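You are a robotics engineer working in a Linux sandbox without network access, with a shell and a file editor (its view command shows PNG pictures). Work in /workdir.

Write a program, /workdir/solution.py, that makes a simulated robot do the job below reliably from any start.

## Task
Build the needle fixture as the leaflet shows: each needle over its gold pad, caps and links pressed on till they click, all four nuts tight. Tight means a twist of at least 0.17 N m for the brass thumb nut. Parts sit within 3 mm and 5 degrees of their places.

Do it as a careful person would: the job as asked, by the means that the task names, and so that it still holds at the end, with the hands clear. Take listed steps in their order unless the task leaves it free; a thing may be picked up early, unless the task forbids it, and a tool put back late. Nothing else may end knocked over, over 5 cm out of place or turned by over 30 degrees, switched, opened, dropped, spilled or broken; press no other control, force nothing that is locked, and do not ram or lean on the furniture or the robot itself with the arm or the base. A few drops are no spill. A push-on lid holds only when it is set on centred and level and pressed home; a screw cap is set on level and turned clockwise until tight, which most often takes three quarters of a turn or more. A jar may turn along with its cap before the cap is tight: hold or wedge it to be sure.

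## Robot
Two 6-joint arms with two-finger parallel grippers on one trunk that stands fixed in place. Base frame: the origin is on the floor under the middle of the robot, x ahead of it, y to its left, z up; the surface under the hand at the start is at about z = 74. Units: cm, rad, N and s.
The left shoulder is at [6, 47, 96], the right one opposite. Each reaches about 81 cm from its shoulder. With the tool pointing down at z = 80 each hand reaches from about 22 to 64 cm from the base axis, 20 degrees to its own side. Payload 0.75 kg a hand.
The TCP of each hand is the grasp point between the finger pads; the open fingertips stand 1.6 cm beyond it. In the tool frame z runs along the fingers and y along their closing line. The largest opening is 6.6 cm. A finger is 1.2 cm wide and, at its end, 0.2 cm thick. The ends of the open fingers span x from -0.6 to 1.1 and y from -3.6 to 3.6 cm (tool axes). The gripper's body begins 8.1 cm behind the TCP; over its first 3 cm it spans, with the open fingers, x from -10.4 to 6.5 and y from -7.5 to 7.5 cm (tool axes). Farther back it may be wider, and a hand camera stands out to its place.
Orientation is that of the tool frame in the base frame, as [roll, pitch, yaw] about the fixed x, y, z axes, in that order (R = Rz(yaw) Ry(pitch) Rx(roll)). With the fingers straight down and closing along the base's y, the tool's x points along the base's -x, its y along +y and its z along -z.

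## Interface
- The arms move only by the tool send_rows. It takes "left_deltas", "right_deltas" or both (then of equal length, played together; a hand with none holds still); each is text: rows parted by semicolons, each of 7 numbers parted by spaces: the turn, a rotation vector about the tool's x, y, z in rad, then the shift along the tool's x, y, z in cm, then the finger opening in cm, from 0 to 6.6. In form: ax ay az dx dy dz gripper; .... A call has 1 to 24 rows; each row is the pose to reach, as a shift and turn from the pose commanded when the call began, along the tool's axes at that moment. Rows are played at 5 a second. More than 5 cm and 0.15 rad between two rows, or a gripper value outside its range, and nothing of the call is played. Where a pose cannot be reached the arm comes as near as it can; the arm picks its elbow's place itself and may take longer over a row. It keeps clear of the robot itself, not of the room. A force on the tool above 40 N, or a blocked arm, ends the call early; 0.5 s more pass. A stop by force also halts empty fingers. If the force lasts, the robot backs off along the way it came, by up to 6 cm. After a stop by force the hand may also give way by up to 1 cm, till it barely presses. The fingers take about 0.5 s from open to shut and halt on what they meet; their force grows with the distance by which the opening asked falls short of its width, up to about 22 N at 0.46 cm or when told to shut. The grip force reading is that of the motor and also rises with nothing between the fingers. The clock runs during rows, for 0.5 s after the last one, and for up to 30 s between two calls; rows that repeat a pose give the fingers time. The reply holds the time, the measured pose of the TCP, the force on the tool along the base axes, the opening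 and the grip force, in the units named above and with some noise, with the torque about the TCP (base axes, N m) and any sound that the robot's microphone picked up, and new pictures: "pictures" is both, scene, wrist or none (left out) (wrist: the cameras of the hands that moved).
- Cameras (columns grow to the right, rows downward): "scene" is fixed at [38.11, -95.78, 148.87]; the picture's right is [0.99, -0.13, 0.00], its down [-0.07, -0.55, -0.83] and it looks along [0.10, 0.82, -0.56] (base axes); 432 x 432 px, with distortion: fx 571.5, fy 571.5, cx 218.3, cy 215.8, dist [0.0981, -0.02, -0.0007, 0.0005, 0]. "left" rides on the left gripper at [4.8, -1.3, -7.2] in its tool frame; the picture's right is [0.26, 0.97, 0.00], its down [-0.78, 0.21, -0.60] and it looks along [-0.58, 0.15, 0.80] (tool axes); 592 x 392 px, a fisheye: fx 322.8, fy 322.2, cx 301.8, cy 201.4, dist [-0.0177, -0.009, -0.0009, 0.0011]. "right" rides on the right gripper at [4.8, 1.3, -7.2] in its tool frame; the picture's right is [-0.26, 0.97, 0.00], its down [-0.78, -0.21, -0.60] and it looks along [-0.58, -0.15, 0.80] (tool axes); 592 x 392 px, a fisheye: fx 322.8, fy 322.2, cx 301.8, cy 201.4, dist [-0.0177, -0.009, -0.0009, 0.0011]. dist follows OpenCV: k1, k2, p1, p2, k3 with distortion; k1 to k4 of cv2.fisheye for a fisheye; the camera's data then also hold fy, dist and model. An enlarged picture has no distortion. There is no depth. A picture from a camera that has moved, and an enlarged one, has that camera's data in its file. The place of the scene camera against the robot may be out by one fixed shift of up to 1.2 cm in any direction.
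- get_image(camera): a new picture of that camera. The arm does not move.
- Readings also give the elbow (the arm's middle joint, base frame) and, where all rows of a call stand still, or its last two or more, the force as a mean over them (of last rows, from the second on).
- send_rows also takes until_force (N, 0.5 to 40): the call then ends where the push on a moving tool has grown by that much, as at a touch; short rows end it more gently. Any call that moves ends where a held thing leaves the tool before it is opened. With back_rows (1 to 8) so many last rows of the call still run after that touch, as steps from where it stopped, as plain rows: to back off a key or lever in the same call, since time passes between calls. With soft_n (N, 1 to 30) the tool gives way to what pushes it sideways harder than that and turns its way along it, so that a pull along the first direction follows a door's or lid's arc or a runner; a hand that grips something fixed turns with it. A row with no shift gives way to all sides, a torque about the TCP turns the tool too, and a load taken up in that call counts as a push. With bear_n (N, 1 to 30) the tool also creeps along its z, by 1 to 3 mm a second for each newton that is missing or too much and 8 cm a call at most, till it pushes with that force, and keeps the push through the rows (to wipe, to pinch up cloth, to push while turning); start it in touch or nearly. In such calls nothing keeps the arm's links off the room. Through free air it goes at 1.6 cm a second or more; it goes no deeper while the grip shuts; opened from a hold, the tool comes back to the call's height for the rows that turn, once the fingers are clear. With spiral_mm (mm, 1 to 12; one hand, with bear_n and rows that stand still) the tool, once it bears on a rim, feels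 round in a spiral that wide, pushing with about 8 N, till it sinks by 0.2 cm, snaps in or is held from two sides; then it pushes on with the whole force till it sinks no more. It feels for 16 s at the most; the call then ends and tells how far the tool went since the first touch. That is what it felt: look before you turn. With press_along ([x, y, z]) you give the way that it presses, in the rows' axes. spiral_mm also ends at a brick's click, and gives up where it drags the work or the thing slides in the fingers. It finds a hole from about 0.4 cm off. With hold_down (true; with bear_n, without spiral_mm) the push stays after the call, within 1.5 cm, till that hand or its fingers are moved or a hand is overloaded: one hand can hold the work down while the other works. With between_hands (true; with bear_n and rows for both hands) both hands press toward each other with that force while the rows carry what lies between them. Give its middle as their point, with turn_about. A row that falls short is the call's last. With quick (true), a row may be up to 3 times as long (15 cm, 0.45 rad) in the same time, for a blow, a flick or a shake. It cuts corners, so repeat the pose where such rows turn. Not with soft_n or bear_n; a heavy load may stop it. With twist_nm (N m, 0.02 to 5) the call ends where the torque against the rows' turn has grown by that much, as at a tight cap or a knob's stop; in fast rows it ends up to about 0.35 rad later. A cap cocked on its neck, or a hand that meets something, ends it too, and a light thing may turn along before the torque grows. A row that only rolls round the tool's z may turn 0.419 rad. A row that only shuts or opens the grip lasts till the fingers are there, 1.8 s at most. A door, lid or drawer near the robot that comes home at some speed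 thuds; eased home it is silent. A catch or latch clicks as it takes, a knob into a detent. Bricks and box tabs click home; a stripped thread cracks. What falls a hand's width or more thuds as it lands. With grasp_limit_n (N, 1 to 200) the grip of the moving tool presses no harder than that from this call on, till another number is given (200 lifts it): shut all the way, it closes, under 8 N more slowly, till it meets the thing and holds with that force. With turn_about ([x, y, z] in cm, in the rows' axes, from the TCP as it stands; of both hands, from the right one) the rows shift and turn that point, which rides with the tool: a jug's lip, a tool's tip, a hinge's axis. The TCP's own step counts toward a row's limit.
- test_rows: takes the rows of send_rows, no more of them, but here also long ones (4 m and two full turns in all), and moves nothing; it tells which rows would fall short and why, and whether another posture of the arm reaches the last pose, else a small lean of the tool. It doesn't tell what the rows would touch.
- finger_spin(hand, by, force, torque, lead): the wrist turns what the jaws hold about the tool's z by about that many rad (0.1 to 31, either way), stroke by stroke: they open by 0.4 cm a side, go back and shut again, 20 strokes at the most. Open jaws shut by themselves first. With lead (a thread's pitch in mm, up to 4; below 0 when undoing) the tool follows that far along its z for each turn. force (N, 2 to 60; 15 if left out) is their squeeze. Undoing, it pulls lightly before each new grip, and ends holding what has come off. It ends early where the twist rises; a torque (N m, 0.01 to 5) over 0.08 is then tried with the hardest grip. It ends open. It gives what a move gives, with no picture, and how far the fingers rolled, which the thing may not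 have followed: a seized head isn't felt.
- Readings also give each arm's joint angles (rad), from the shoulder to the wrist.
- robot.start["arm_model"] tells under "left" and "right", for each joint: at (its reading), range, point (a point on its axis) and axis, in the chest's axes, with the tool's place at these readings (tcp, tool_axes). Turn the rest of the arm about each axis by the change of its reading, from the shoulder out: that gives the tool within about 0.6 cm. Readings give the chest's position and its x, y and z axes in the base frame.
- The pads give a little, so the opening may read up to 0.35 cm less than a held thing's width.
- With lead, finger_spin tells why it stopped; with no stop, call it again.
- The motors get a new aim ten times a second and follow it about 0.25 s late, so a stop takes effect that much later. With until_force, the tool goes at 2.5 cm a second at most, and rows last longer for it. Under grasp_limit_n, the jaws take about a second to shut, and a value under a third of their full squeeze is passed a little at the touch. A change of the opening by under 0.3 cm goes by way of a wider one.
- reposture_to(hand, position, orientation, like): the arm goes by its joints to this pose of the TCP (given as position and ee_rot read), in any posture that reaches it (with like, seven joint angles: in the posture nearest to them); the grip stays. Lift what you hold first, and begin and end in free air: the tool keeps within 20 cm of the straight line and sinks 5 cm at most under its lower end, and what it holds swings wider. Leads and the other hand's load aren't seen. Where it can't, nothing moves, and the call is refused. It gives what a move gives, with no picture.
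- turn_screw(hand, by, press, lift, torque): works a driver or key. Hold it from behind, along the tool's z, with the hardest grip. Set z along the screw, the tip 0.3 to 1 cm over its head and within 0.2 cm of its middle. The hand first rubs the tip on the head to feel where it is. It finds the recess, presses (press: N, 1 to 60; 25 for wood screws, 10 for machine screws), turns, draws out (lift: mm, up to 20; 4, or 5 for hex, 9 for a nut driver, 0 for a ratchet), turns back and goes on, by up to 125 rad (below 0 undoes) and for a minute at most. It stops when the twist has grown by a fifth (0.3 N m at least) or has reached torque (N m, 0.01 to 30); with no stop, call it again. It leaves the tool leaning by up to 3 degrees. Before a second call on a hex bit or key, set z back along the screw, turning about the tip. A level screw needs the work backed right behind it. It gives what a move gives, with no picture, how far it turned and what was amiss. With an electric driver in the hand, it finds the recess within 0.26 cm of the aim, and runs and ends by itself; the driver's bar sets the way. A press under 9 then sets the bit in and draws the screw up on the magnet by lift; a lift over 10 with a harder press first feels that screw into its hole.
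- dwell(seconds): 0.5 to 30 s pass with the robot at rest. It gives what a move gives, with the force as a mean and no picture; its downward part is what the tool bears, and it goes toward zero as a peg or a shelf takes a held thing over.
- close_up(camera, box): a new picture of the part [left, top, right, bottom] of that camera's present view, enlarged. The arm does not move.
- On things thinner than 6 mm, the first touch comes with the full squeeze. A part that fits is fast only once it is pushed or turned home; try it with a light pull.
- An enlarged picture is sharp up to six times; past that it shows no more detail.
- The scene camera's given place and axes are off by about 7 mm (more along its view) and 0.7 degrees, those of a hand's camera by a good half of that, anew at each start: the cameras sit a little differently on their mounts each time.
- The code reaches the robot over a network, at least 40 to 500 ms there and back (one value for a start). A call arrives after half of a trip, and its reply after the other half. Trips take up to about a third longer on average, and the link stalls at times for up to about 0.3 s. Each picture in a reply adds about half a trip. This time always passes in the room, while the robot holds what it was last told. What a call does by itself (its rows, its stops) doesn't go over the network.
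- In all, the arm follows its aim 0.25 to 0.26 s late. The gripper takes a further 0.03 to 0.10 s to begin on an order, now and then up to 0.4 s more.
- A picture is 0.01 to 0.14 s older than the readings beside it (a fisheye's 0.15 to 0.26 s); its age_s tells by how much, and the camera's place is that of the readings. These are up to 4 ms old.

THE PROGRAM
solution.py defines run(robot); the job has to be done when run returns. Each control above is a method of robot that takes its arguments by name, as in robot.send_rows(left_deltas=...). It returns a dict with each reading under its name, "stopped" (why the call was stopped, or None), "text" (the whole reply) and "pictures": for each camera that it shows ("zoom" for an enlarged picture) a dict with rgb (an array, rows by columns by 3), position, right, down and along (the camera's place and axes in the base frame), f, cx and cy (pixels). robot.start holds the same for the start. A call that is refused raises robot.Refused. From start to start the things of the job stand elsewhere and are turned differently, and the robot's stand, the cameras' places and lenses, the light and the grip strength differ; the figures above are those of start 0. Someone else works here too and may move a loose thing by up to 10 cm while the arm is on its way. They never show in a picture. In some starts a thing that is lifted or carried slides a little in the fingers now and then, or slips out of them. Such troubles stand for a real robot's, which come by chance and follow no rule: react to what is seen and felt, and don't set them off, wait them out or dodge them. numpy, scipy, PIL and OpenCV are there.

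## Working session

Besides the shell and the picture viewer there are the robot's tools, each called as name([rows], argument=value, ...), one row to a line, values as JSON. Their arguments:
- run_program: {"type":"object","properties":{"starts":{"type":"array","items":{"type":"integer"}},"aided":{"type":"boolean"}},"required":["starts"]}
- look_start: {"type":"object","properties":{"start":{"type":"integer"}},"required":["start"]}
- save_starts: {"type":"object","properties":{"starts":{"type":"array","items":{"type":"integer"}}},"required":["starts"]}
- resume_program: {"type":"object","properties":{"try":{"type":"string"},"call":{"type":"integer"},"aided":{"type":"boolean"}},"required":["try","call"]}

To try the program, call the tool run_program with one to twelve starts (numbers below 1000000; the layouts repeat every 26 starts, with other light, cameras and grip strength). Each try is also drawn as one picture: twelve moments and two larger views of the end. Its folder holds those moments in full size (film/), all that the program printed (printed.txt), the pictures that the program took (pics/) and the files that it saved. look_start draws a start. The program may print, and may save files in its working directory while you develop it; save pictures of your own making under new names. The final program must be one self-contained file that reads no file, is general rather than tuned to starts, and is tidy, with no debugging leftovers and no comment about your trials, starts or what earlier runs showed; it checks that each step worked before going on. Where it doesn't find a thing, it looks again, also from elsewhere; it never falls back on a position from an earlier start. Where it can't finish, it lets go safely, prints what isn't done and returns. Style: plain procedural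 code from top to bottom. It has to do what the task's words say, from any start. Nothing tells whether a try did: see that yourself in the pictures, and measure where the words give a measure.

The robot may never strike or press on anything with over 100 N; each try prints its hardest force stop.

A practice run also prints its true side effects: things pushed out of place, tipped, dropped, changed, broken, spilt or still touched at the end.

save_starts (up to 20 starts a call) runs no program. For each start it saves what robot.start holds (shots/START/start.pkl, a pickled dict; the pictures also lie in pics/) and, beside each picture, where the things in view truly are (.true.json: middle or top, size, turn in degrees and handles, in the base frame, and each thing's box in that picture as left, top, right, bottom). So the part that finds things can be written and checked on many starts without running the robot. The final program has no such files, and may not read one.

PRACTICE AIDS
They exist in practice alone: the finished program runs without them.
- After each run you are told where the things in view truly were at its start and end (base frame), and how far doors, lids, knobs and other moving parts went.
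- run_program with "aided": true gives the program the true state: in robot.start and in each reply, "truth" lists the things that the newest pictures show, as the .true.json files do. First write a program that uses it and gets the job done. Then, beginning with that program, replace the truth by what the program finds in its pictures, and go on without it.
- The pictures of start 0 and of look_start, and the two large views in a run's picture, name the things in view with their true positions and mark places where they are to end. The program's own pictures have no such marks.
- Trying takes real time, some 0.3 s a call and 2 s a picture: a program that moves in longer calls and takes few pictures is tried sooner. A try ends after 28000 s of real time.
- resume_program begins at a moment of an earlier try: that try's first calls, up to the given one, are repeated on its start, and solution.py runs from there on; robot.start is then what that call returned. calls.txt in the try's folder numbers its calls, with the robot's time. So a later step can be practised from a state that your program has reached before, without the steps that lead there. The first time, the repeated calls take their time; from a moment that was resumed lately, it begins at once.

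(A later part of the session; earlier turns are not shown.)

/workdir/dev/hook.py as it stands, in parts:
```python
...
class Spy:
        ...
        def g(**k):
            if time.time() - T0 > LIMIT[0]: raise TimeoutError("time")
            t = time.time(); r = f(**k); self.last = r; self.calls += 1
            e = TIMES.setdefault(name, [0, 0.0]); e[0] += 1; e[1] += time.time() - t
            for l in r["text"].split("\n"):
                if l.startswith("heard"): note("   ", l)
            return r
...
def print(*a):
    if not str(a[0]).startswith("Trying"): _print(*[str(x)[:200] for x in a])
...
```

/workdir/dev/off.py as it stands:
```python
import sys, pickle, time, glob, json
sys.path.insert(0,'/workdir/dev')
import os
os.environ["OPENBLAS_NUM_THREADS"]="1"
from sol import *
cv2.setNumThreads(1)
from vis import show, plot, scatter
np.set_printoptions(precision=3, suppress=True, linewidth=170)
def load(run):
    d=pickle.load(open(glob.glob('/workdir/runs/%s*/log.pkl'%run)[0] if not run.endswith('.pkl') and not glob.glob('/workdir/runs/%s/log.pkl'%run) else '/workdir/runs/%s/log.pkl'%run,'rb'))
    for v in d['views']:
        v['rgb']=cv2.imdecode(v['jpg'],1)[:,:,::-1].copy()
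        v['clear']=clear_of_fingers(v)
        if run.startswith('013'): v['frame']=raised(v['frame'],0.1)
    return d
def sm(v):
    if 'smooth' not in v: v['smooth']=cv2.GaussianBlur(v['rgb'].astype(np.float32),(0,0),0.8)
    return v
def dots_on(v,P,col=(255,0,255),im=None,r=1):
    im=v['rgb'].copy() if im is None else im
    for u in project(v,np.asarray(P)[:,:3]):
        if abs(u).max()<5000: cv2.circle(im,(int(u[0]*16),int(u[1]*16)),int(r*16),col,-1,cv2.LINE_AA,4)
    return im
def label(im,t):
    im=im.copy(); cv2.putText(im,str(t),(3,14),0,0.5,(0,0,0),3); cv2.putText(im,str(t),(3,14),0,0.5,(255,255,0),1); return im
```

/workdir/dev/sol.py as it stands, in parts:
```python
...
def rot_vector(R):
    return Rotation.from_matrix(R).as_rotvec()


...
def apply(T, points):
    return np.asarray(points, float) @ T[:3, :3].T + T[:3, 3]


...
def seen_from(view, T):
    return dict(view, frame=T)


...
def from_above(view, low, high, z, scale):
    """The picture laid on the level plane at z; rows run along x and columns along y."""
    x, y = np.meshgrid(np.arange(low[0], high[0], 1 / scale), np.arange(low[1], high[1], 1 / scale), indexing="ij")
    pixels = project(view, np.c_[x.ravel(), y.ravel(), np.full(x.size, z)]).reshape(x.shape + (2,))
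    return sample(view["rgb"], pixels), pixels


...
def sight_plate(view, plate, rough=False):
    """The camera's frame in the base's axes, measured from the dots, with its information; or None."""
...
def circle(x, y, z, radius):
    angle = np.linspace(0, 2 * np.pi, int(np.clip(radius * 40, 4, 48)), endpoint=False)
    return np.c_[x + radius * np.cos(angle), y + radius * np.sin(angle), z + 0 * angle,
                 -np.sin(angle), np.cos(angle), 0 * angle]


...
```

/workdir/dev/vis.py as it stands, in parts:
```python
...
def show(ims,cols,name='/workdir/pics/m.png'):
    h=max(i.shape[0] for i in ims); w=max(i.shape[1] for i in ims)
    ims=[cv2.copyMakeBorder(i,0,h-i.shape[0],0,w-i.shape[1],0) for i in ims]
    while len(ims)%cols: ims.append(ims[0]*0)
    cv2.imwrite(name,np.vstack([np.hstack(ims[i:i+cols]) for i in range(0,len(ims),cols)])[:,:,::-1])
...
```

View /workdir/runs/018_start17/film.png

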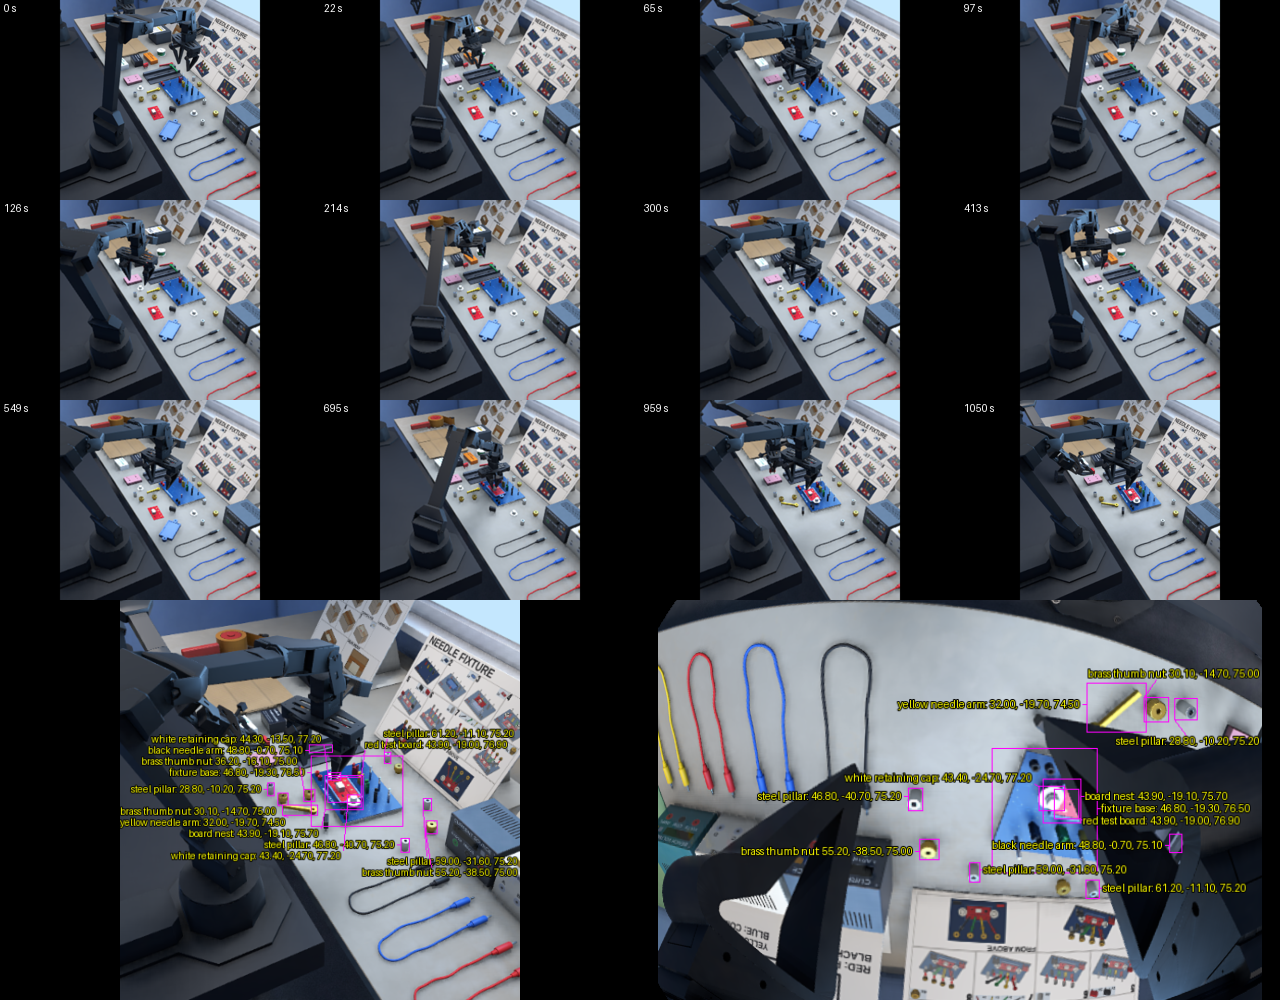

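```bash
cd /workdir; grep -h -B4 "something lies" runs/018_start{17,5,7}/notes.txt | cut -c1-150; cd dev; python3 - <<'E'
from off import *
for s in (17,7,5,0):
    d=pickle.load(open('/workdir/runs/018_start%d/log.pkl'%s,'rb'))
    for v in d['views']:
        T=v['frame']@v['tip']
        if 'link' in v['tag'] and T[2,2]>-0.85: print(s,v['n'],v['tag'],v['side'],T[:3,3].round(1),'x',T[:3,0].round(2),'y',T[:3,1].round(2),'z',T[:3,2].round(2))
E
grep -h -B5 "hold of the" /workdir/runs/018_start{0,13,3,7}/notes.txt | grep -v "direct\|dots\|relay\|check\|FITTED" | cut -c1-150
```

```text
 415 1740   shut 2.89 of 2.92
 416 1743 put red link [31.5 -4.2 74. ] lean 0 cost 2.5
 419 1755   in hand #142 0.78 0.81 w 2.89 [-0.2   0.05 -0.22 -1.4   0.7  -0.4 ] [-0.14  0.03 -0.35 -0.9   1.2  -0.5 ]
 420 1761   down [ 0.15 -0.44 -8.17]
 420 1761 TROUBLE something lies where the red link was to go
--
 496 1720   shut 2.88 of 2.92
 497 1723 put red link [35.2  1.2 74. ] lean 0 cost 1.4
 500 1736   in hand #114 0.86 0.89 w 2.88 [-0.09 -0.07 -0.03  1.6  -0.5   0.9 ] [-0.25  0.15  1.8   0.   12.3   0.1 ]
 501 1738   down [ 0.09  0.19 -2.97]
 501 1738 TROUBLE something lies where the red link was to go
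--
 390 1515   shut 2.86 of 2.92
 391 1519 put red link [35.2  3.  74. ] lean 0 cost 2.6
 394 1532   in hand #99 0.60 0.60 w 2.86 [-0.14  0.03  0.1   0.6   0.7  -0.6 ] [ 0.03 -0.02 -0.13  0.9   1.6  -0.3 ]
 395 1539   down [ 0.17 -0.03 -8.25]
 395 1539 TROUBLE something lies where the red link was to go
17 141 take red link left [33.5  2.5 80.6] x [ 0.12  0.77 -0.63] y [ 0.99 -0.16  0.  ] z [-0.1  -0.62 -0.78]
17 142 put red link left [30.5 -3.9 84. ] x [ 0.67 -0.    0.75] y [-0.02 -1.    0.01] z [ 0.75 -0.02 -0.67]
7 98 take red link right [36.2 -4.9 80.2] x [-0.03 -0.77 -0.64] y [-1.    0.04  0.  ] z [ 0.02  0.64 -0.77]
7 99 put red link right [35.   2.9 84.2] x [0.62 0.11 0.78] y [ 0.18 -0.98 -0.  ] z [ 0.76  0.14 -0.63]
5 94 take red link left [39.8  6.1 80.2] x [-0.38 -0.68  0.63] y [-0.87  0.49  0.01] z [-0.31 -0.55 -0.78]
5 95 put red link left [32.9  1.3 79.2] x [-0.62 -0.1  -0.78] y [-0.15  0.99 -0.  ] z [ 0.77  0.11 -0.63]
5 113 take red link left [34.1  7.7 79.8] x [-0.03  0.67 -0.74] y [1.   0.05 0.  ] z [ 0.04 -0.74 -0.68]
5 114 put red link left [35.2  1.2 78.8] x [0.73 0.06 0.68] y [ 0.09 -1.   -0.  ] z [ 0.68  0.06 -0.73]
0 91 take black link left [42.5  9.1 80.4] x [ 0.58  0.53 -0.62] y [ 0.68 -0.74 -0.  ] z [-0.46 -0.42 -0.79]
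0 92 put black link left [41.1  2.3 79. ] x [ 0.62 -0.09  0.78] y [-0.14 -0.99 -0.  ] z [ 0.78 -0.11 -0.62]
 151  617 take nut right [ 33.3 -21.3  74.4] lean 1 w 2.38 cost 0.0
 153  623   seen #49 0.81 [-0.1  -0.11  0.3 ] [ 0.1 -0.3  0.1]
 156  628   at grip [ 0.16 -0.04  0.14]
 157  630   shut 0.00 of 2.38
 159  634 TROUBLE the fingers didn't get hold of the nut
--
 209  872 take cap left [61.9 36.1 74.8] lean 9 w 1.57 cost 0.0
 211  881   seen #63 0.95 [ 0.03 -0.18 -0.06] [ 0.3  0.5 -0.1]
 214  886   at grip [ 0.12  0.1  -0.01]
 215  888   shut 0.00 of 1.57
 217  892 TROUBLE the fingers didn't get hold of the cap
--
 102  619   down [-0.   -0.03 -0.04]
 104  623 take nest right [41.1 -1.6 74.7] lean 8 w 5.66 cost 0.0
 107  637   seen #45 0.85 [ 0.04 -0.06 -0.1 ] [-0.7 -0.1  0.2]
 110  643   at grip [-0.44 -0.36  0.75]
 111  645 TROUBLE the fingers didn't get hold of the nest
--
 234 1049   in hand #69 0.90 0.90 w 1.39 [-0.1  -0.01  0.22 -0.    0.4  -0.1 ] [-0.12 -0.02  0.26  0.1   0.6   0.  ]
 235 1054   down [-0.09  0.06  0.04]
 237 1061 drag plan 5.0 right 16 [ 43.9 -15.9] -19 []
 241 1074   at grip [0.12 0.03 0.45]
 242 1077 TROUBLE the fingers didn't get hold of the base
--
 496 1982 take red link right [34.7 -8.  75.5] lean 0 w 0.92 cost 0.0
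 498 1990   seen #125 0.74 [-0.08  0.1  -0.16] [-0.2  0.6  0.2]
 501 1996   at grip [-0.07  0.31 -0.33]
 502 1999   shut 0.00 of 0.92
 504 2003 TROUBLE the fingers didn't get hold of the red link
--
 183  808 take green arm left [47.3  3.2 74.6] lean 35 w 1.02 cost 6.4
 186  824   seen #64 0.58 [ 0.02 -0.07 -0.03] [-0.8  1.  -0.6]
 189  830   at grip [ 0.26 -0.11  0.41]
 190  834   shut 0.00 of 1.02
 192  839 TROUBLE the fingers didn't get hold of the green arm
 192  841 drag plan 8.6 right 20 [ 41.6 -13.4] -19 ['pillar', 'nut', 'green arm']
 192  844 take green arm left [47.3  3.1 74.6] lean 34 w 1.02 cost 6.4
 194  853   seen #65 0.62 [ 0.52  0.08 -0.03] [-0.2  0.7 -4.9]
 197  859   at grip [0.08 0.03 0.46]
 198  861 TROUBLE the fingers didn't get hold of the green arm
```

```bash
cd /workdir/dev; cat > h1.py <<'E'
from off import *
import collections
R=collections.defaultdict(list)
for f in sorted(glob.glob('/workdir/runs/%s*/log.pkl'%sys.argv[1])):
    d=pickle.load(open(f,'rb'))
    for v in d['views']:
        if v['held'] and 'fit' in v:
            k,T=v['fit']; H=inv(v['frame']@v['tip'])@T; g=v['held']['grip']; D=H@g['frame']
            R[k,round(g['width'],1),v['side']].append(np.r_[apply(D,[0,0,-0.5])+[0,0,0.5],np.degrees(rot_vector(D[:3,:3]))])
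for k in sorted(R): a=np.array(R[k]); print(k,len(a),np.median(a,0).round(2),a.std(0).round(2))
E
python3 h1.py 018; python3 - <<'E'
from off import *
ims=[]
for s,n in ((0,77),(0,94),(13,94),(5,74)):
    d=load('018_start%d'%s); v=d['views'][n]; sg=1 if 'red' in v['tag'] else -1
    s_=sight_plate(v,v['plate']); seen=v['frame']@inv(s_['frame'])
    c=apply(seen,[-6.2,7.8*sg,1.15]); w=seen_from(v,s_['frame'])
    im,_=from_above(w,[-7.7,7.8*sg-2],[-4.7,7.8*sg+2],1.15,100)
    for y in (105,295):
        for r in (20,55): cv2.circle(im,(y,150),r,(0,255,0),1)
    ims.append(im)
show(ims,4)
E
```

```text
('black arm', np.float64(1.8), 'left') 1 [-0.41  0.09  0.17  3.7   2.62  0.91] [0. 0. 0. 0. 0. 0.]
('black link', np.float64(0.9), 'left') 22 [-0.05  0.08 -0.04 -2.8   1.64 -2.83] [0.19 0.05 0.28 1.76 9.29 1.81]
('black link', np.float64(0.9), 'right') 15 [-0.14 -0.04  0.38  3.77 -1.87  2.55] [0.48 0.11 0.18 2.51 7.58 2.4 ]
('black link', np.float64(2.9), 'left') 2 [-0.02  0.07  0.15 -0.06  0.21  0.25] [0.03 0.03 0.11 1.5  1.05 0.85]
('board', np.float64(1.5), 'left') 2 [ 0.07  0.   -0.02 -0.54  0.3  -0.23] [0.01 0.   0.01 0.17 0.05 0.04]
('board', np.float64(1.5), 'right') 15 [ 0.14  0.02 -0.02  0.38  0.48  0.03] [0.08 0.03 0.05 0.88 0.48 0.23]
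('board', np.float64(2.2), 'right') 3 [-0.06 -0.04 -0.02 -0.67  0.91 -0.38] [0.01 0.01 0.03 0.12 0.23 0.07]
('cap', np.float64(1.6), 'left') 4 [ 0.21  0.04 -0.04  1.5  -0.7  -0.06] [0.12 0.01 0.03 0.67 1.52 0.03]
('cap', np.float64(1.6), 'right') 29 [ 0.01 -0.01 -0.03 -1.24  0.05  0.03] [0.11 0.02 0.1  1.37 2.47 0.24]
('nest', np.float64(5.7), 'left') 2 [-0.06  0.04 -0.01 -0.35 -0.04 -0.04] [0.   0.   0.   0.02 0.03 0.02]
('nest', np.float64(5.7), 'right') 13 [-0.09  0.03  0.24 -0.15 -3.25  0.2 ] [0.09 0.03 0.17 0.62 3.94 0.87]
('nut', np.float64(2.4), 'right') 5 [ 0.   -0.01 -0.04 -0.38  1.01 -0.11] [0.24 0.02 0.13 1.44 1.31 0.13]
('pillar', np.float64(1.6), 'right') 9 [-0.08 -0.05  0.2  -0.51  0.19 -0.09] [0.15 0.03 0.27 0.64 1.35 0.24]
('red link', np.float64(0.9), 'left') 24 [-0.07  0.12 -0.   -5.12 -3.83 -3.  ] [0.12 0.05 0.25 2.37 3.6  1.95]
('red link', np.float64(0.9), 'right') 26 [ 0.16 -0.03  0.04  1.82  0.    3.41] [ 0.34  0.1   0.83  3.16 11.85  4.05]
('red link', np.float64(2.9), 'left') 4 [0.06 0.01 0.43 0.48 0.68 0.81] [0.28 0.02 0.19 1.1  0.78 0.68]
('red link', np.float64(2.9), 'right') 3 [ 0.2   0.01  0.26 -0.71  0.88 -0.37] [0.12 0.05 0.04 1.26 2.2  0.17]
('yellow arm', np.float64(1.8), 'left') 2 [-0.03  0.05  0.04  0.59 -0.36 -1.23] [0.04 0.01 0.03 0.79 1.78 0.53]
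('yellow arm', np.float64(1.8), 'right') 1 [ 0.03  0.02 -0.02  2.43 -0.53  0.1 ] [0. 0. 0. 0. 0. 0.]
```

View /workdir/pics/m.png

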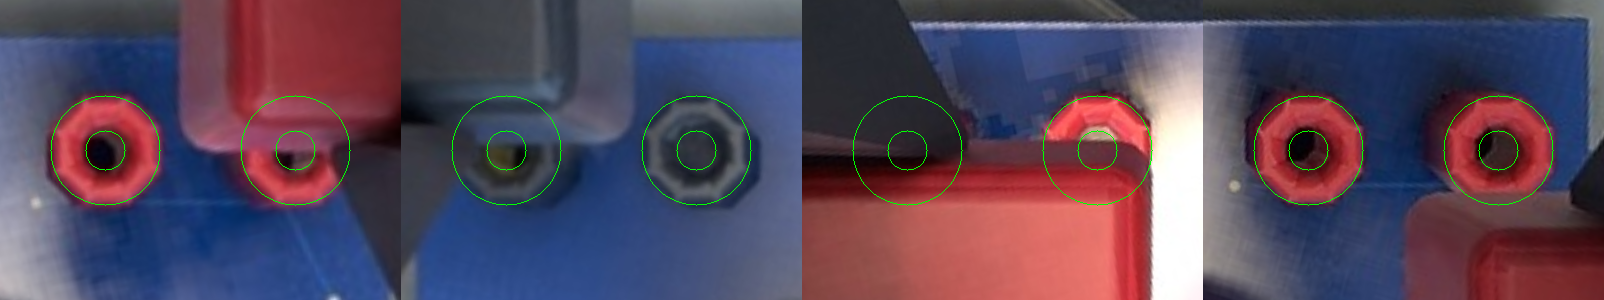

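```bash
cd /workdir; awk '$1>=547' runs/018_start13/notes.txt | grep -v "row 1 steps" | cut -c1-190 | head -20; grep -B12 -A6 "held thing left" runs/018_start5/notes.txt | cut -c1-170; grep -h "dragged\|base at\|drag plan.*\[\]" runs/018*/notes.txt | cut -c1-120; grep -h "check #" runs/018*/notes.txt | cut -c11-150
```

```text
 547 1913   seen #131 0.91 [ 0.05  0.03 -0.2 ] [0.1 0.4 0. ]
 550 1918   at grip [ 0.01 -0.01 -0.01]
 551 1921   shut 1.44 of 1.58
 552 1924 TROUBLE the pillar slipped out
 553 1925 TROUBLE the fingers were stopped
 554 1927 direct pillar inf
 554 1928 relay cost 2.5
 554 1928 take pillar right [ 59.2 -14.4  75.2] lean 16 w 1.58 cost 0.0
 554 1932 direct pillar inf
 554 1933 relay cost 2.4
 554 1933 take pillar right [ 59.2 -14.4  75.2] lean 16 w 1.58 cost 0.0
 554 1936 direct pillar inf
 554 1938 relay cost 2.4
 554 1938 take pillar right [ 59.2 -14.4  75.2] lean 16 w 1.58 cost 0.0
 554 1941 direct pillar inf
 554 1942 relay cost 2.4
 554 1942 take pillar right [ 59.2 -14.4  75.2] lean 16 w 1.58 cost 0.0
 554 1946 direct pillar inf
 554 1947 relay cost 2.4
 554 1947 take pillar right [ 59.2 -14.4  75.2] lean 16 w 1.58 cost 0.0
 172  714 relay cost 0.9
 172  714 take pillar right [ 38.5 -23.1  75. ] lean 0 w 1.58 cost 0.0
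 174  722   seen #53 0.77 [-0.1   0.09  0.44] [-0.3  2.  -0.2]
 177  727   at grip [-0.01  0.09  0.  ]
 178  729   shut 1.45 of 1.58
 179  732 put pillar [ 36.5 -26.8  74. ] lean 0 cost 0.9
 181  741   in hand #54 0.81 0.82 w 1.45 [-0.12  0.01  0.26 -0.3  -1.    0.  ] [-0.18 -0.03  0.43 -0.1   0.4   0.  ]
 182  745   down [-0.04 -0.1  -0.05]
 184  749 drag plan 5.6 right 20 [ 40.5 -12.9] -19 []
 187  757   dots #55 23 [-0.08 -0.08  0.01] [-0.1  0.  -0.1]
 189  760   at grip [ 0.07 -0.05  0.16]
 190  763   shut 1.08 of 1.10
 193  777 TROUBLE stopped in row 16 (right hand): the held thing left the tool; the commanded pose is now the measured one
 198  791 drag plan 4.5 right 13 [ 41.5 -13.1] -16 []
 200  800   dots #58 25 [ 0.06  0.04 -0.  ] [ 0.1 -0.  -0. ]
 202  804   at grip [0.12 0.1  0.  ]
 203  807   shut 1.10 of 1.10
 204  822   dragged [-1.19 -0.55 -0.54] w 1.13 F [10. 10. -4.] Mz 0.03 
 205  826   dragged [-0.1   0.04 -0.56] w 1.13 F [12. 10. -5.] Mz 0.01 
 218  843 drag plan 5.6 right 20 [ 42.1 -13.9] -16 []
 225  880   dragged [-0.99 -0.37 -0.21] w 1.06 F [11.  8. -1.] Mz 0.06 
 226  884   dragged [ 0.03  0.24 -0.22] w 1.05 F [12.  8. -6.] Mz -0.10 
 238  922 base at [ 42. -14.] -17 out -1.0
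 189  786 drag plan 18.1 left 20 [40.7 12.1] 35 []
 196  825   dragged [-1.82 -0.49 -0.17] w 1.14 F [16. -8. -0.] Mz 0.10 
 197  831   dragged [ 0.03 -0.06 -0.2 ] w 1.13 F [12. -4. -1.] Mz 0.04 
 209  871 base at [40.5 11.9] 34 out -1.3
 316 1392 drag plan 3.5 right 6 [ 47.3 -20.2] -6 []
 322 1422   dragged [-0.37 -0.7  -0.09] w 1.09 F [12. 10. -7.] Mz -0.09 
 323 1429   dragged [ 0.14 -0.12 -0.13] w 1.09 F [ 4.  5. -9.] Mz -0.15 
 335 1478 base at [ 47.  -19.8] -5 out -0.8
 237 1061 drag plan 5.0 right 16 [ 43.9 -15.9] -19 []
 242 1079 drag plan 5.0 right 16 [ 43.8 -15.8] -19 []
 249 1109   dragged [-0.68 -0.44 -0.15] w 1.05 F [11. 10. -6.] Mz 0.07 
 250 1113   dragged [ 0.08 -0.02 -0.14] w 1.05 F [ 8.  6. -6.] Mz 0.07 
 262 1161 base at [ 44.2 -16. ] -22 out -0.6
 184  749 drag plan 5.6 right 20 [ 40.5 -12.9] -19 []
 198  791 drag plan 4.5 right 13 [ 41.5 -13.1] -16 []
 204  822   dragged [-1.19 -0.55 -0.54] w 1.13 F [10. 10. -4.] Mz 0.03 
 205  826   dragged [-0.1   0.04 -0.56] w 1.13 F [12. 10. -5.] Mz 0.01 
 217  866 base at [ 41.8 -12.6] -17 out -0.3
 225  965 drag plan 5.6 right 20 [ 41.6 -13.4] -19 []
 233 1002   dragged [-0.95 -0.19 -0.09] w 1.03 F [ 9.  6. -1.] Mz -0.20 
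 234 1006   dragged [-0.19  0.03 -0.11] w 1.03 F [12.  8.  1.] Mz -0.10 
 246 1045 base at [ 42.1 -13.5] -21 out -0.6
  check #41 0.80 [ 0.03 -0.02  0.03] [0.  0.2 0.5] truth [-3.   0.   0.6]
  check #46 0.38 [-0.06 -0.04  0.17] [ 0.4  0.3 -0.2] truth [-2.8  0.   1.9]
  check #70 0.85 [-0.01  0.01  0.03] [ 0.3 -0.1 -0.1] truth [-2.99  5.7   2.1 ]
  check #75 0.84 [ 0.   -0.    0.02] [-0.6 -0.2  0. ] truth [-2.99 -5.54  2.1 ] [-2.99  5.7   2.1 ]
  check #81 0.68 [-0.01 -0.02 -0.09] [-0.3 -0.5  1.7] truth 
  check #44 0.75 [ 0.01 -0.04  0.07] [ 0.2 -0.2  0. ] truth [-3.   0.   0.6]
  check #48 0.86 [ 0.06  0.05 -0.06] [-0.4 -0.2 -0. ] truth [-2.9 -0.1  1.8]
  check #68 0.90 [-0.    0.01  0.03] [ 0.6 -0.3  0.1] truth [-3.01  5.64  2.1 ]
  check #92 0.89 [-0.02 -0.02 -0.05] [-0.8  0.6 -0.1] truth [-3.04 -5.56  2.1 ] [-3.01  5.64  2.1 ]
  check #100 0.61 [-0.03 -0.07  0.16] [ 0.3 -0.2  0.3] truth 
  check #130 0.48 [-0.12  0.05 -0.02] [ 0.3 -0.7 -0.1] truth 
  check #108 0.76 [ 0.04 -0.03  0.01] [ 0.3 -0.3  0.2] truth [-3.   0.   0.6]
  check #113 0.94 [-0.02  0.07  0.07] [ 0.1 -0.5  0. ] truth [-2.9  0.1  1.8]
  check #129 0.84 [-0.01  0.    0.03] [ 0.  -0.1 -0.2] truth [-3.    5.56  2.1 ]
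  check #133 0.81 [-0.01 -0.    0.05] [-0.1 -0.  -0.1] truth [-2.92 -5.68  2.1 ] [-3.    5.56  2.1 ]
  check #53 0.81 [-0.16  0.05  0.11] [0.1 0.3 0. ] truth [-3.   0.   0.6]
  check #61 0.90 [ 0.01  0.07 -0.02] [-0.2 -0.3 -0.1] truth [-2.9  0.   1.8]
  check #80 0.85 [-0.01  0.04 -0.02] [ 0.7  0.6 -0.2] truth [-3.    5.59  2.1 ]
  check #84 0.80 [0.   0.   0.01] [-0.4  0.   0.1] truth [-3.01 -5.55  2.1 ] [-3.    5.59  2.1 ]
  check #40 0.84 [ 0.05 -0.02  0.  ] [ 0.  -0.1  0.4] truth [-3.   0.   0.6]
  check #44 0.71 [ 0.01  0.04 -0.02] [-0.5  0.4 -0. ] truth [-3.   0.   1.8]
  check #67 0.83 [-0.    0.03 -0.02] [ 0.1  0.5 -0. ] truth [-2.96  5.6   2.1 ]
  check #72 0.88 [-0.01  0.02 -0.01] [-0.2  0.2 -0. ] truth [-2.96 -5.63  2.1 ] [-2.96  5.6   2.1 ]
  check #57 0.80 [-0.02  0.03  0.02] [-0.2  0.1  0.1] truth [-3.    0.05  0.6 ]
  check #63 0.64 [-0.09  0.09 -0.05] [-0.1 -0.2  0.1] truth [-3.    0.15  1.8 ]
  check #79 0.83 [ 0.02  0.02 -0.01] [ 0.5 -0.4 -0. ] truth [-3.    5.61  2.1 ]
  check #83 0.82 [ 0.02 -0.    0.01] [-1.  -0.4  0.1] truth [-3.    5.61  2.1 ] [-2.95 -5.65  2.1 ]
```

```bash
cd /workdir; wc -l src/*; cat dev/build.sh; cat src/00_head.py src/03_parts.py src/04_steps.py
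```

```text
    56 src/00_head.py
    39 src/03_parts.py
    37 src/04_steps.py
    19 src/05_dots.py
    86 src/10_geom.py
   188 src/20_arm.py
   138 src/30_camera.py
   165 src/40_calibrate.py
   144 src/45_start.py
   322 src/50_shapes.py
    87 src/55_map.py
   151 src/57_stock.py
   191 src/60_plan.py
   160 src/70_carry.py
   193 src/75_fit.py
   108 src/80_drag.py
    84 src/90_run.py
  2168 total
#!/bin/bash
# usage: build.sh [final | dev files]
cd /workdir
cat src/*.py dev/hook.py > dev/sol.py
if [ "$1" = final ]; then cat src/*.py | grep -v '#D$' > solution.py; else cat src/*.py dev/hook.py $(for f in "$@"; do echo dev/$f; done) > solution.py; fi
python3 -m py_compile solution.py && python3 -m pyflakes solution.py 2>/dev/null; wc -l solution.py
"""Builds the needle fixture.  Lengths are in cm and angles in rad."""
from functools import cache
from itertools import product

import cv2
import numpy as np
from numpy.linalg import inv
from scipy import fft
from scipy.spatial import cKDTree
from scipy.spatial.transform import Rotation

# The arms.
JOINTS = [0, 1, 3, 4, 5, 6]
OPEN = 6.6
TIP_IN_TOOL = (0.3, 0.0, 1.6)
LAG_LOW = np.array([-2.5, -0.66, -13.0, -3.0, -4.0, -2.5]) / 1000
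LAG_HIGH = np.array([2.5, -0.1, -3.0, 3.0, 3.0, 2.5]) / 1000
ERROR_SPREAD = np.array([0.015, 0.01, 0.02, 0.05, 0.05, 0.05, 0.7, 0.7, 0.7, 0.006, 0.006, 0.006,
                         0.7, 0.7, 0.4, 0.006, 0.006, 0.003, 0.004, 0.006, 0.006])
ARM_NOISE = np.repeat([0.02, 0.001], 3)
# One finger, from the middle of its tip's inner edge: its outline, and solids that hold it.
FINGER_OUTLINE = [[0.495, 0.018, 0.018], [-0.495, 0.0, -0.018], [0.486, 0.175, 0.049],
                  [1.123, 1.51, -3.1], [-1.601, 0.307, -3.1]]
FINGER_HULLS = [
    [[0.5, 0, 0], [-0.5, 0, 0], [0.5, 0.18, 0.05], [-0.5, 0.18, 0.05], [1.35, 0.4, -4.2], [1.35, 2.0, -4.2],
     [-2.0, 0.4, -4.2], [-2.0, 2.0, -4.2]],
    [[1.5, 0.4, -4.2], [1.5, 3.0, -4.2], [-2.0, 0.4, -4.2], [-2.0, 3.0, -4.2], [2.0, 0.4, -7.5], [2.0, 3.0, -7.5],
     [-3.0, 0.6, -7.5], [-3.0, 3.0, -7.5]],
]
# Points on the gripper's body and its camera.
HAND_BODY = [[x, y * side, z] for side in (-1, 1) for x, y, z in (
    (-7, 2, -9.7), (-3, 7.5, -9.7), (2.5, 7.5, -9.7), (0, 4, -9.0), (6.5, 2.8, -8.5), (3.5, 2.8, -7.3), (0, 7.5, -12.7))]

# The pictures: the least slope of an edge, and the merits from which a part is likely and sure.
EDGE_SLOPE = 0.6
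LIKELY = 0.52
SURE = 0.66

# The bench and the base.
TABLE = 74.0
PLATE_TOP = TABLE + 1.1
PLATE_HALF = np.array([7.5, 10.0])
CARRY = TABLE + 10
# Distance, angle ahead of the fingers, lean, turn and roll of the views that measure an arm.
CALIBRATION_VIEWS = [(34, 0.55, 0.1, 0.0, 0.0), (28, 0.5, 0.15, -0.6, 0.2), (25, 0.3, 0.5, -0.3, -0.2),
                     (30, 0.15, 0.6, 0.2, 0.1), (26, 0.5, 0.1, 0.5, -0.2), (38, 0.75, -0.1, 0.2, 0.0),
                     (25, 0.6, 0.0, -0.1, 0.0), (30, 0.4, 0.3, 0.4, 0.0), (30, 0.4, 0.3, -0.4, 0.0),
                     (34, 0.3, 0.5, 0.0, 0.0)]
# Places round the base over which the table is searched.
SURVEY = [(-6, 14), (8, 14), (8, 27), (-6, 27), (-20, 27), (-20, 14),
          (-20, 0), (-20, -14), (-20, -27), (-6, -27), (8, -27), (8, -14), (-6, -14)]
# The map of the table: its corner, its size in cells, and the heights at which it tells what is solid.
MAP_LOW = np.array([18.0, -62.0])
MAP_SIZE = (280, 496)
CELL = 0.25
LEVELS = np.arange(1.0, 15.0)

# The parts.  A solid is (x, y, bottom, top, radius) or (x, y, bottom, top, half along x, half along y);
# a mark is an outline on one: (x, y, z, radius) or (x, y, z, half along x, half along y).
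# "period" is the turn about z after which a part looks the same; "rests" are (roll, pitch, height) as it may lie.
QUARTER = np.pi / 2
SHAPES = {
    "nest": {"colour": "blue", "count": 1, "period": np.pi, "rests": [(0, 0, 0)],
             "solids": [(0, 0, 0, 1.24, 4.75, 2.83), (5.6, 0, 0, 1.24, 0.935), (-5.6, 0, 0, 1.24, 0.935)],
             "marks": [(0, 0, 1.24, 4.35, 2.5), (5.6, 0, 1.24, 0.33), (-5.6, 0, 1.24, 0.33)]},
    "board": {"colour": "red", "count": 1, "period": 2 * np.pi, "rests": [(0, 0, 0)],
              "solids": [(0, 0, 0, 0.16, 4.3, 2.39), (0, -0.9, 0.16, 1.64, 1.09, 0.735)],
              "marks": [(x, 1.6, 0.17, 0.295) for x in (-3, -1, 1, 3)]},
    "cap": {"colour": "white", "count": 2, "period": 0, "rests": [(0, 0, 0), (0, 1.05, 0), (0, np.pi, 0)],
            "solids": [(0, 0, 0, 0.25, 1.6), (0, 0, 0.25, 1.68, 0.785)], "marks": []},
    "pillar": {"colour": "steel", "count": 4, "period": 0, "rests": [(0, 0, 0), (0, QUARTER, 0)],
               "solids": [(0, 0, 0, 2.4, 0.79)], "marks": [(0, 0, 2.4, 0.35), (0, 0, 0, 0.35)]},
    "nut": {"colour": "brass", "count": 4, "period": 0, "rests": [(0, 0, 0), (0, QUARTER, 0), (0, np.pi, 0)],
            "solids": [(0, 0, 0.82, 1.85, 1.19), (0, 0, 0, 0.82, 0.82)],
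            "marks": [(0, 0, 1.93, 1.07), (0, 0, 1.93, 0.335), (0, 0, 0, 0.335)]},
}
for COLOUR in ("red", "black"):
    SHAPES[COLOUR + " link"] = {
        "colour": COLOUR, "count": 1, "period": np.pi, "rests": [(0, 0, 0), (QUARTER, 0, 0), (np.pi, 0, 0)], "marks": [],
        "solids": [(0, 0, 1.15, 3.08, 1.46, 0.46), (0.95, 0, 0, 1.15, 0.2), (-0.95, 0, 0, 1.15, 0.2)]}
for COLOUR, LENGTH in (("red", 8.1), ("yellow", 7.02), ("green", 7.02), ("black", 8.1)):
    SHAPES[COLOUR + " arm"] = {
        "colour": COLOUR, "count": 1, "period": 2 * np.pi,
        "rests": [(0, -0.16, 0), (0, 0, 0.9), (QUARTER, 0.07, 0), (0, -0.55, 0)],
        "solids": [(0, 0, 0, 0.89, 0.895), ((LENGTH + 0.85) / 2, 0, 0.02, 0.86, (LENGTH - 0.85) / 2, 0.285),
                   (LENGTH - 0.28, 0, -1.19, 0.02, 0.05)],
        "marks": [(0, 0, 0.89, 0.34), (0, 0, 0, 0.34)]}
# Ranges of log(red / green), log(blue / green) and log(brightness) for each colour.
COLOURS = {
    "red": [(0.4, 3), (-0.15, 0.6), (3, 6)], "yellow": [(-0.05, 0.35), (-2, -0.3), (3.5, 6)],
    "brass": [(-0.05, 0.4), (-2, -0.25), (3.5, 6)], "green": [(-2, -0.35), (-0.8, -0.08), (3, 6)],
    "blue": [(-0.7, -0.2), (0.1, 0.7), (4.4, 6)], "black": [(-0.25, 0.1), (-0.1, 0.3), (0, 4.7)],
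    "white": [(-0.15, 0.08), (-0.08, 0.15), (5.0, 6)], "steel": [(-0.25, 0.1), (-0.1, 0.3), (4.0, 6)],
}
RANDOM = np.random.default_rng(0)

# The base, in its own axes, from the top of its plate.
STUDS = [(5.2, y) for y in (7.2, 2.4, -2.4, -7.2)]
PINS = [(-3, y) for y in (5.6, -5.6)]
SOCKETS = [(-6.2, y) for y in (8.75, 6.85, -6.85, -8.75)]
ARM_YAWS = [np.arctan2(pad - y, -1.4 - x) for (x, y), pad in zip(STUDS, (3, 1, -1, -3))]
BASE = {"solids": [(0, 0, -1.1, 0, *PLATE_HALF)] + [(*at, 0, 4.0, 0.3) for at in STUDS] + [(*at, 0, 2.2, 0.3) for at in PINS]
        + [(*at, 0, 1.15, 0.55) for at in SOCKETS]
        + [(x + 3 * np.cos(yaw), y + 3 * np.sin(yaw), 0, 3.25, 0.75) for (x, y), yaw in zip(STUDS, ARM_YAWS)]}
# The leaflet's steps: a part, its x, y, z and yaw on the base, and how far over that it first touches.
STEPS = ([("nest", (-3, 0, 0, QUARTER), 2.2), ("board", (-3, 0, 1.0, -QUARTER), 0.25)]
         + [("cap", (*at, 1.24, 0), 1.0) for at in PINS]
         + [("red link", (-6.2, 7.8, 0, QUARTER), 1.15), ("black link", (-6.2, -7.8, 0, QUARTER), 1.15)]
         + [("pillar", (*at, 0, 0), 4.0) for at in STUDS]
         + [(colour + " arm", (*at, 2.4, yaw), 1.6)
            for colour, at, yaw in zip(("red", "yellow", "green", "black"), STUDS, ARM_YAWS)]
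         + [("nut", (*at, 3.3, 0), 0.7) for at in STUDS])
NUT_TWIST = 0.26

# Ways to hold a part: where the pads touch, where the fingertips then are (across and past that), the widths along
# y and z there, the hand's headings, its largest lean, its rolls, and a cost; from 5 on the part can't be fitted so.
ROUND = np.arange(24) * np.pi / 12
ALONG = np.array([0, np.pi])
GRIPS = {
    "nest": [((x, 0, 0.75), (0, 0.45), (5.66, 0), ALONG, 0.8, [0], abs(x) / 4) for x in (0, -2.4, 2.4)],
    "board": [((0, -0.9, 1.1), (0, 0.5), (1.47, 0), ALONG, 0.9, [0], 0),
              ((0, -0.9, 1.1), (0, 0.5), (2.18, 0), ALONG + QUARTER, 0.9, [0], 0.5)],
    "cap": [((0, 0, 1.15), (0, 0.45), (1.57, 0), ROUND, 0.9, [0], 0)],
    "pillar": [((0, 0, 1.7), (0, 0.6), (1.58, 0), ROUND, 2.5, [0], 0)],
    "nut": [((0, 0, 1.3), (0.33, 1.0), (2.38, 0), ROUND, 0, [0], 0), ((0, 0, 1.35), (0, 0.6), (2.38, 0), ROUND, 3.2, [0], 5)],
    "link": [((0, 0, 2.4), (0, 0.5), (0.92, 0), ALONG, 0.9, [0], 0),
             ((0, 0, 2.2), (0, 0.4), (2.92, 0), ALONG + QUARTER, 3.2, [0], 1)],
    "arm": [((0, 0, 0.55), (0, 0.3), (1.79, 0), np.pi + np.array([0, -0.4, 0.4]), 0.9, [0], 0),
            ((0, 0, 0.55), (0, 0.3), (1.79, 0), [0, -0.4, 0.4], 0.9, [0], 5)]
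    + [((x, 0, 0.44), (0, 0.3), (0.57, 0.84), ALONG, 0.9, np.arange(-15, 17) * np.pi / 16, 5) for x in (2.2, 4.5)],
    "socket": [((0, 0, 0.7), (0, 0.4), (1.1, 0), ROUND, 0.9, [0], 0)],
}
```

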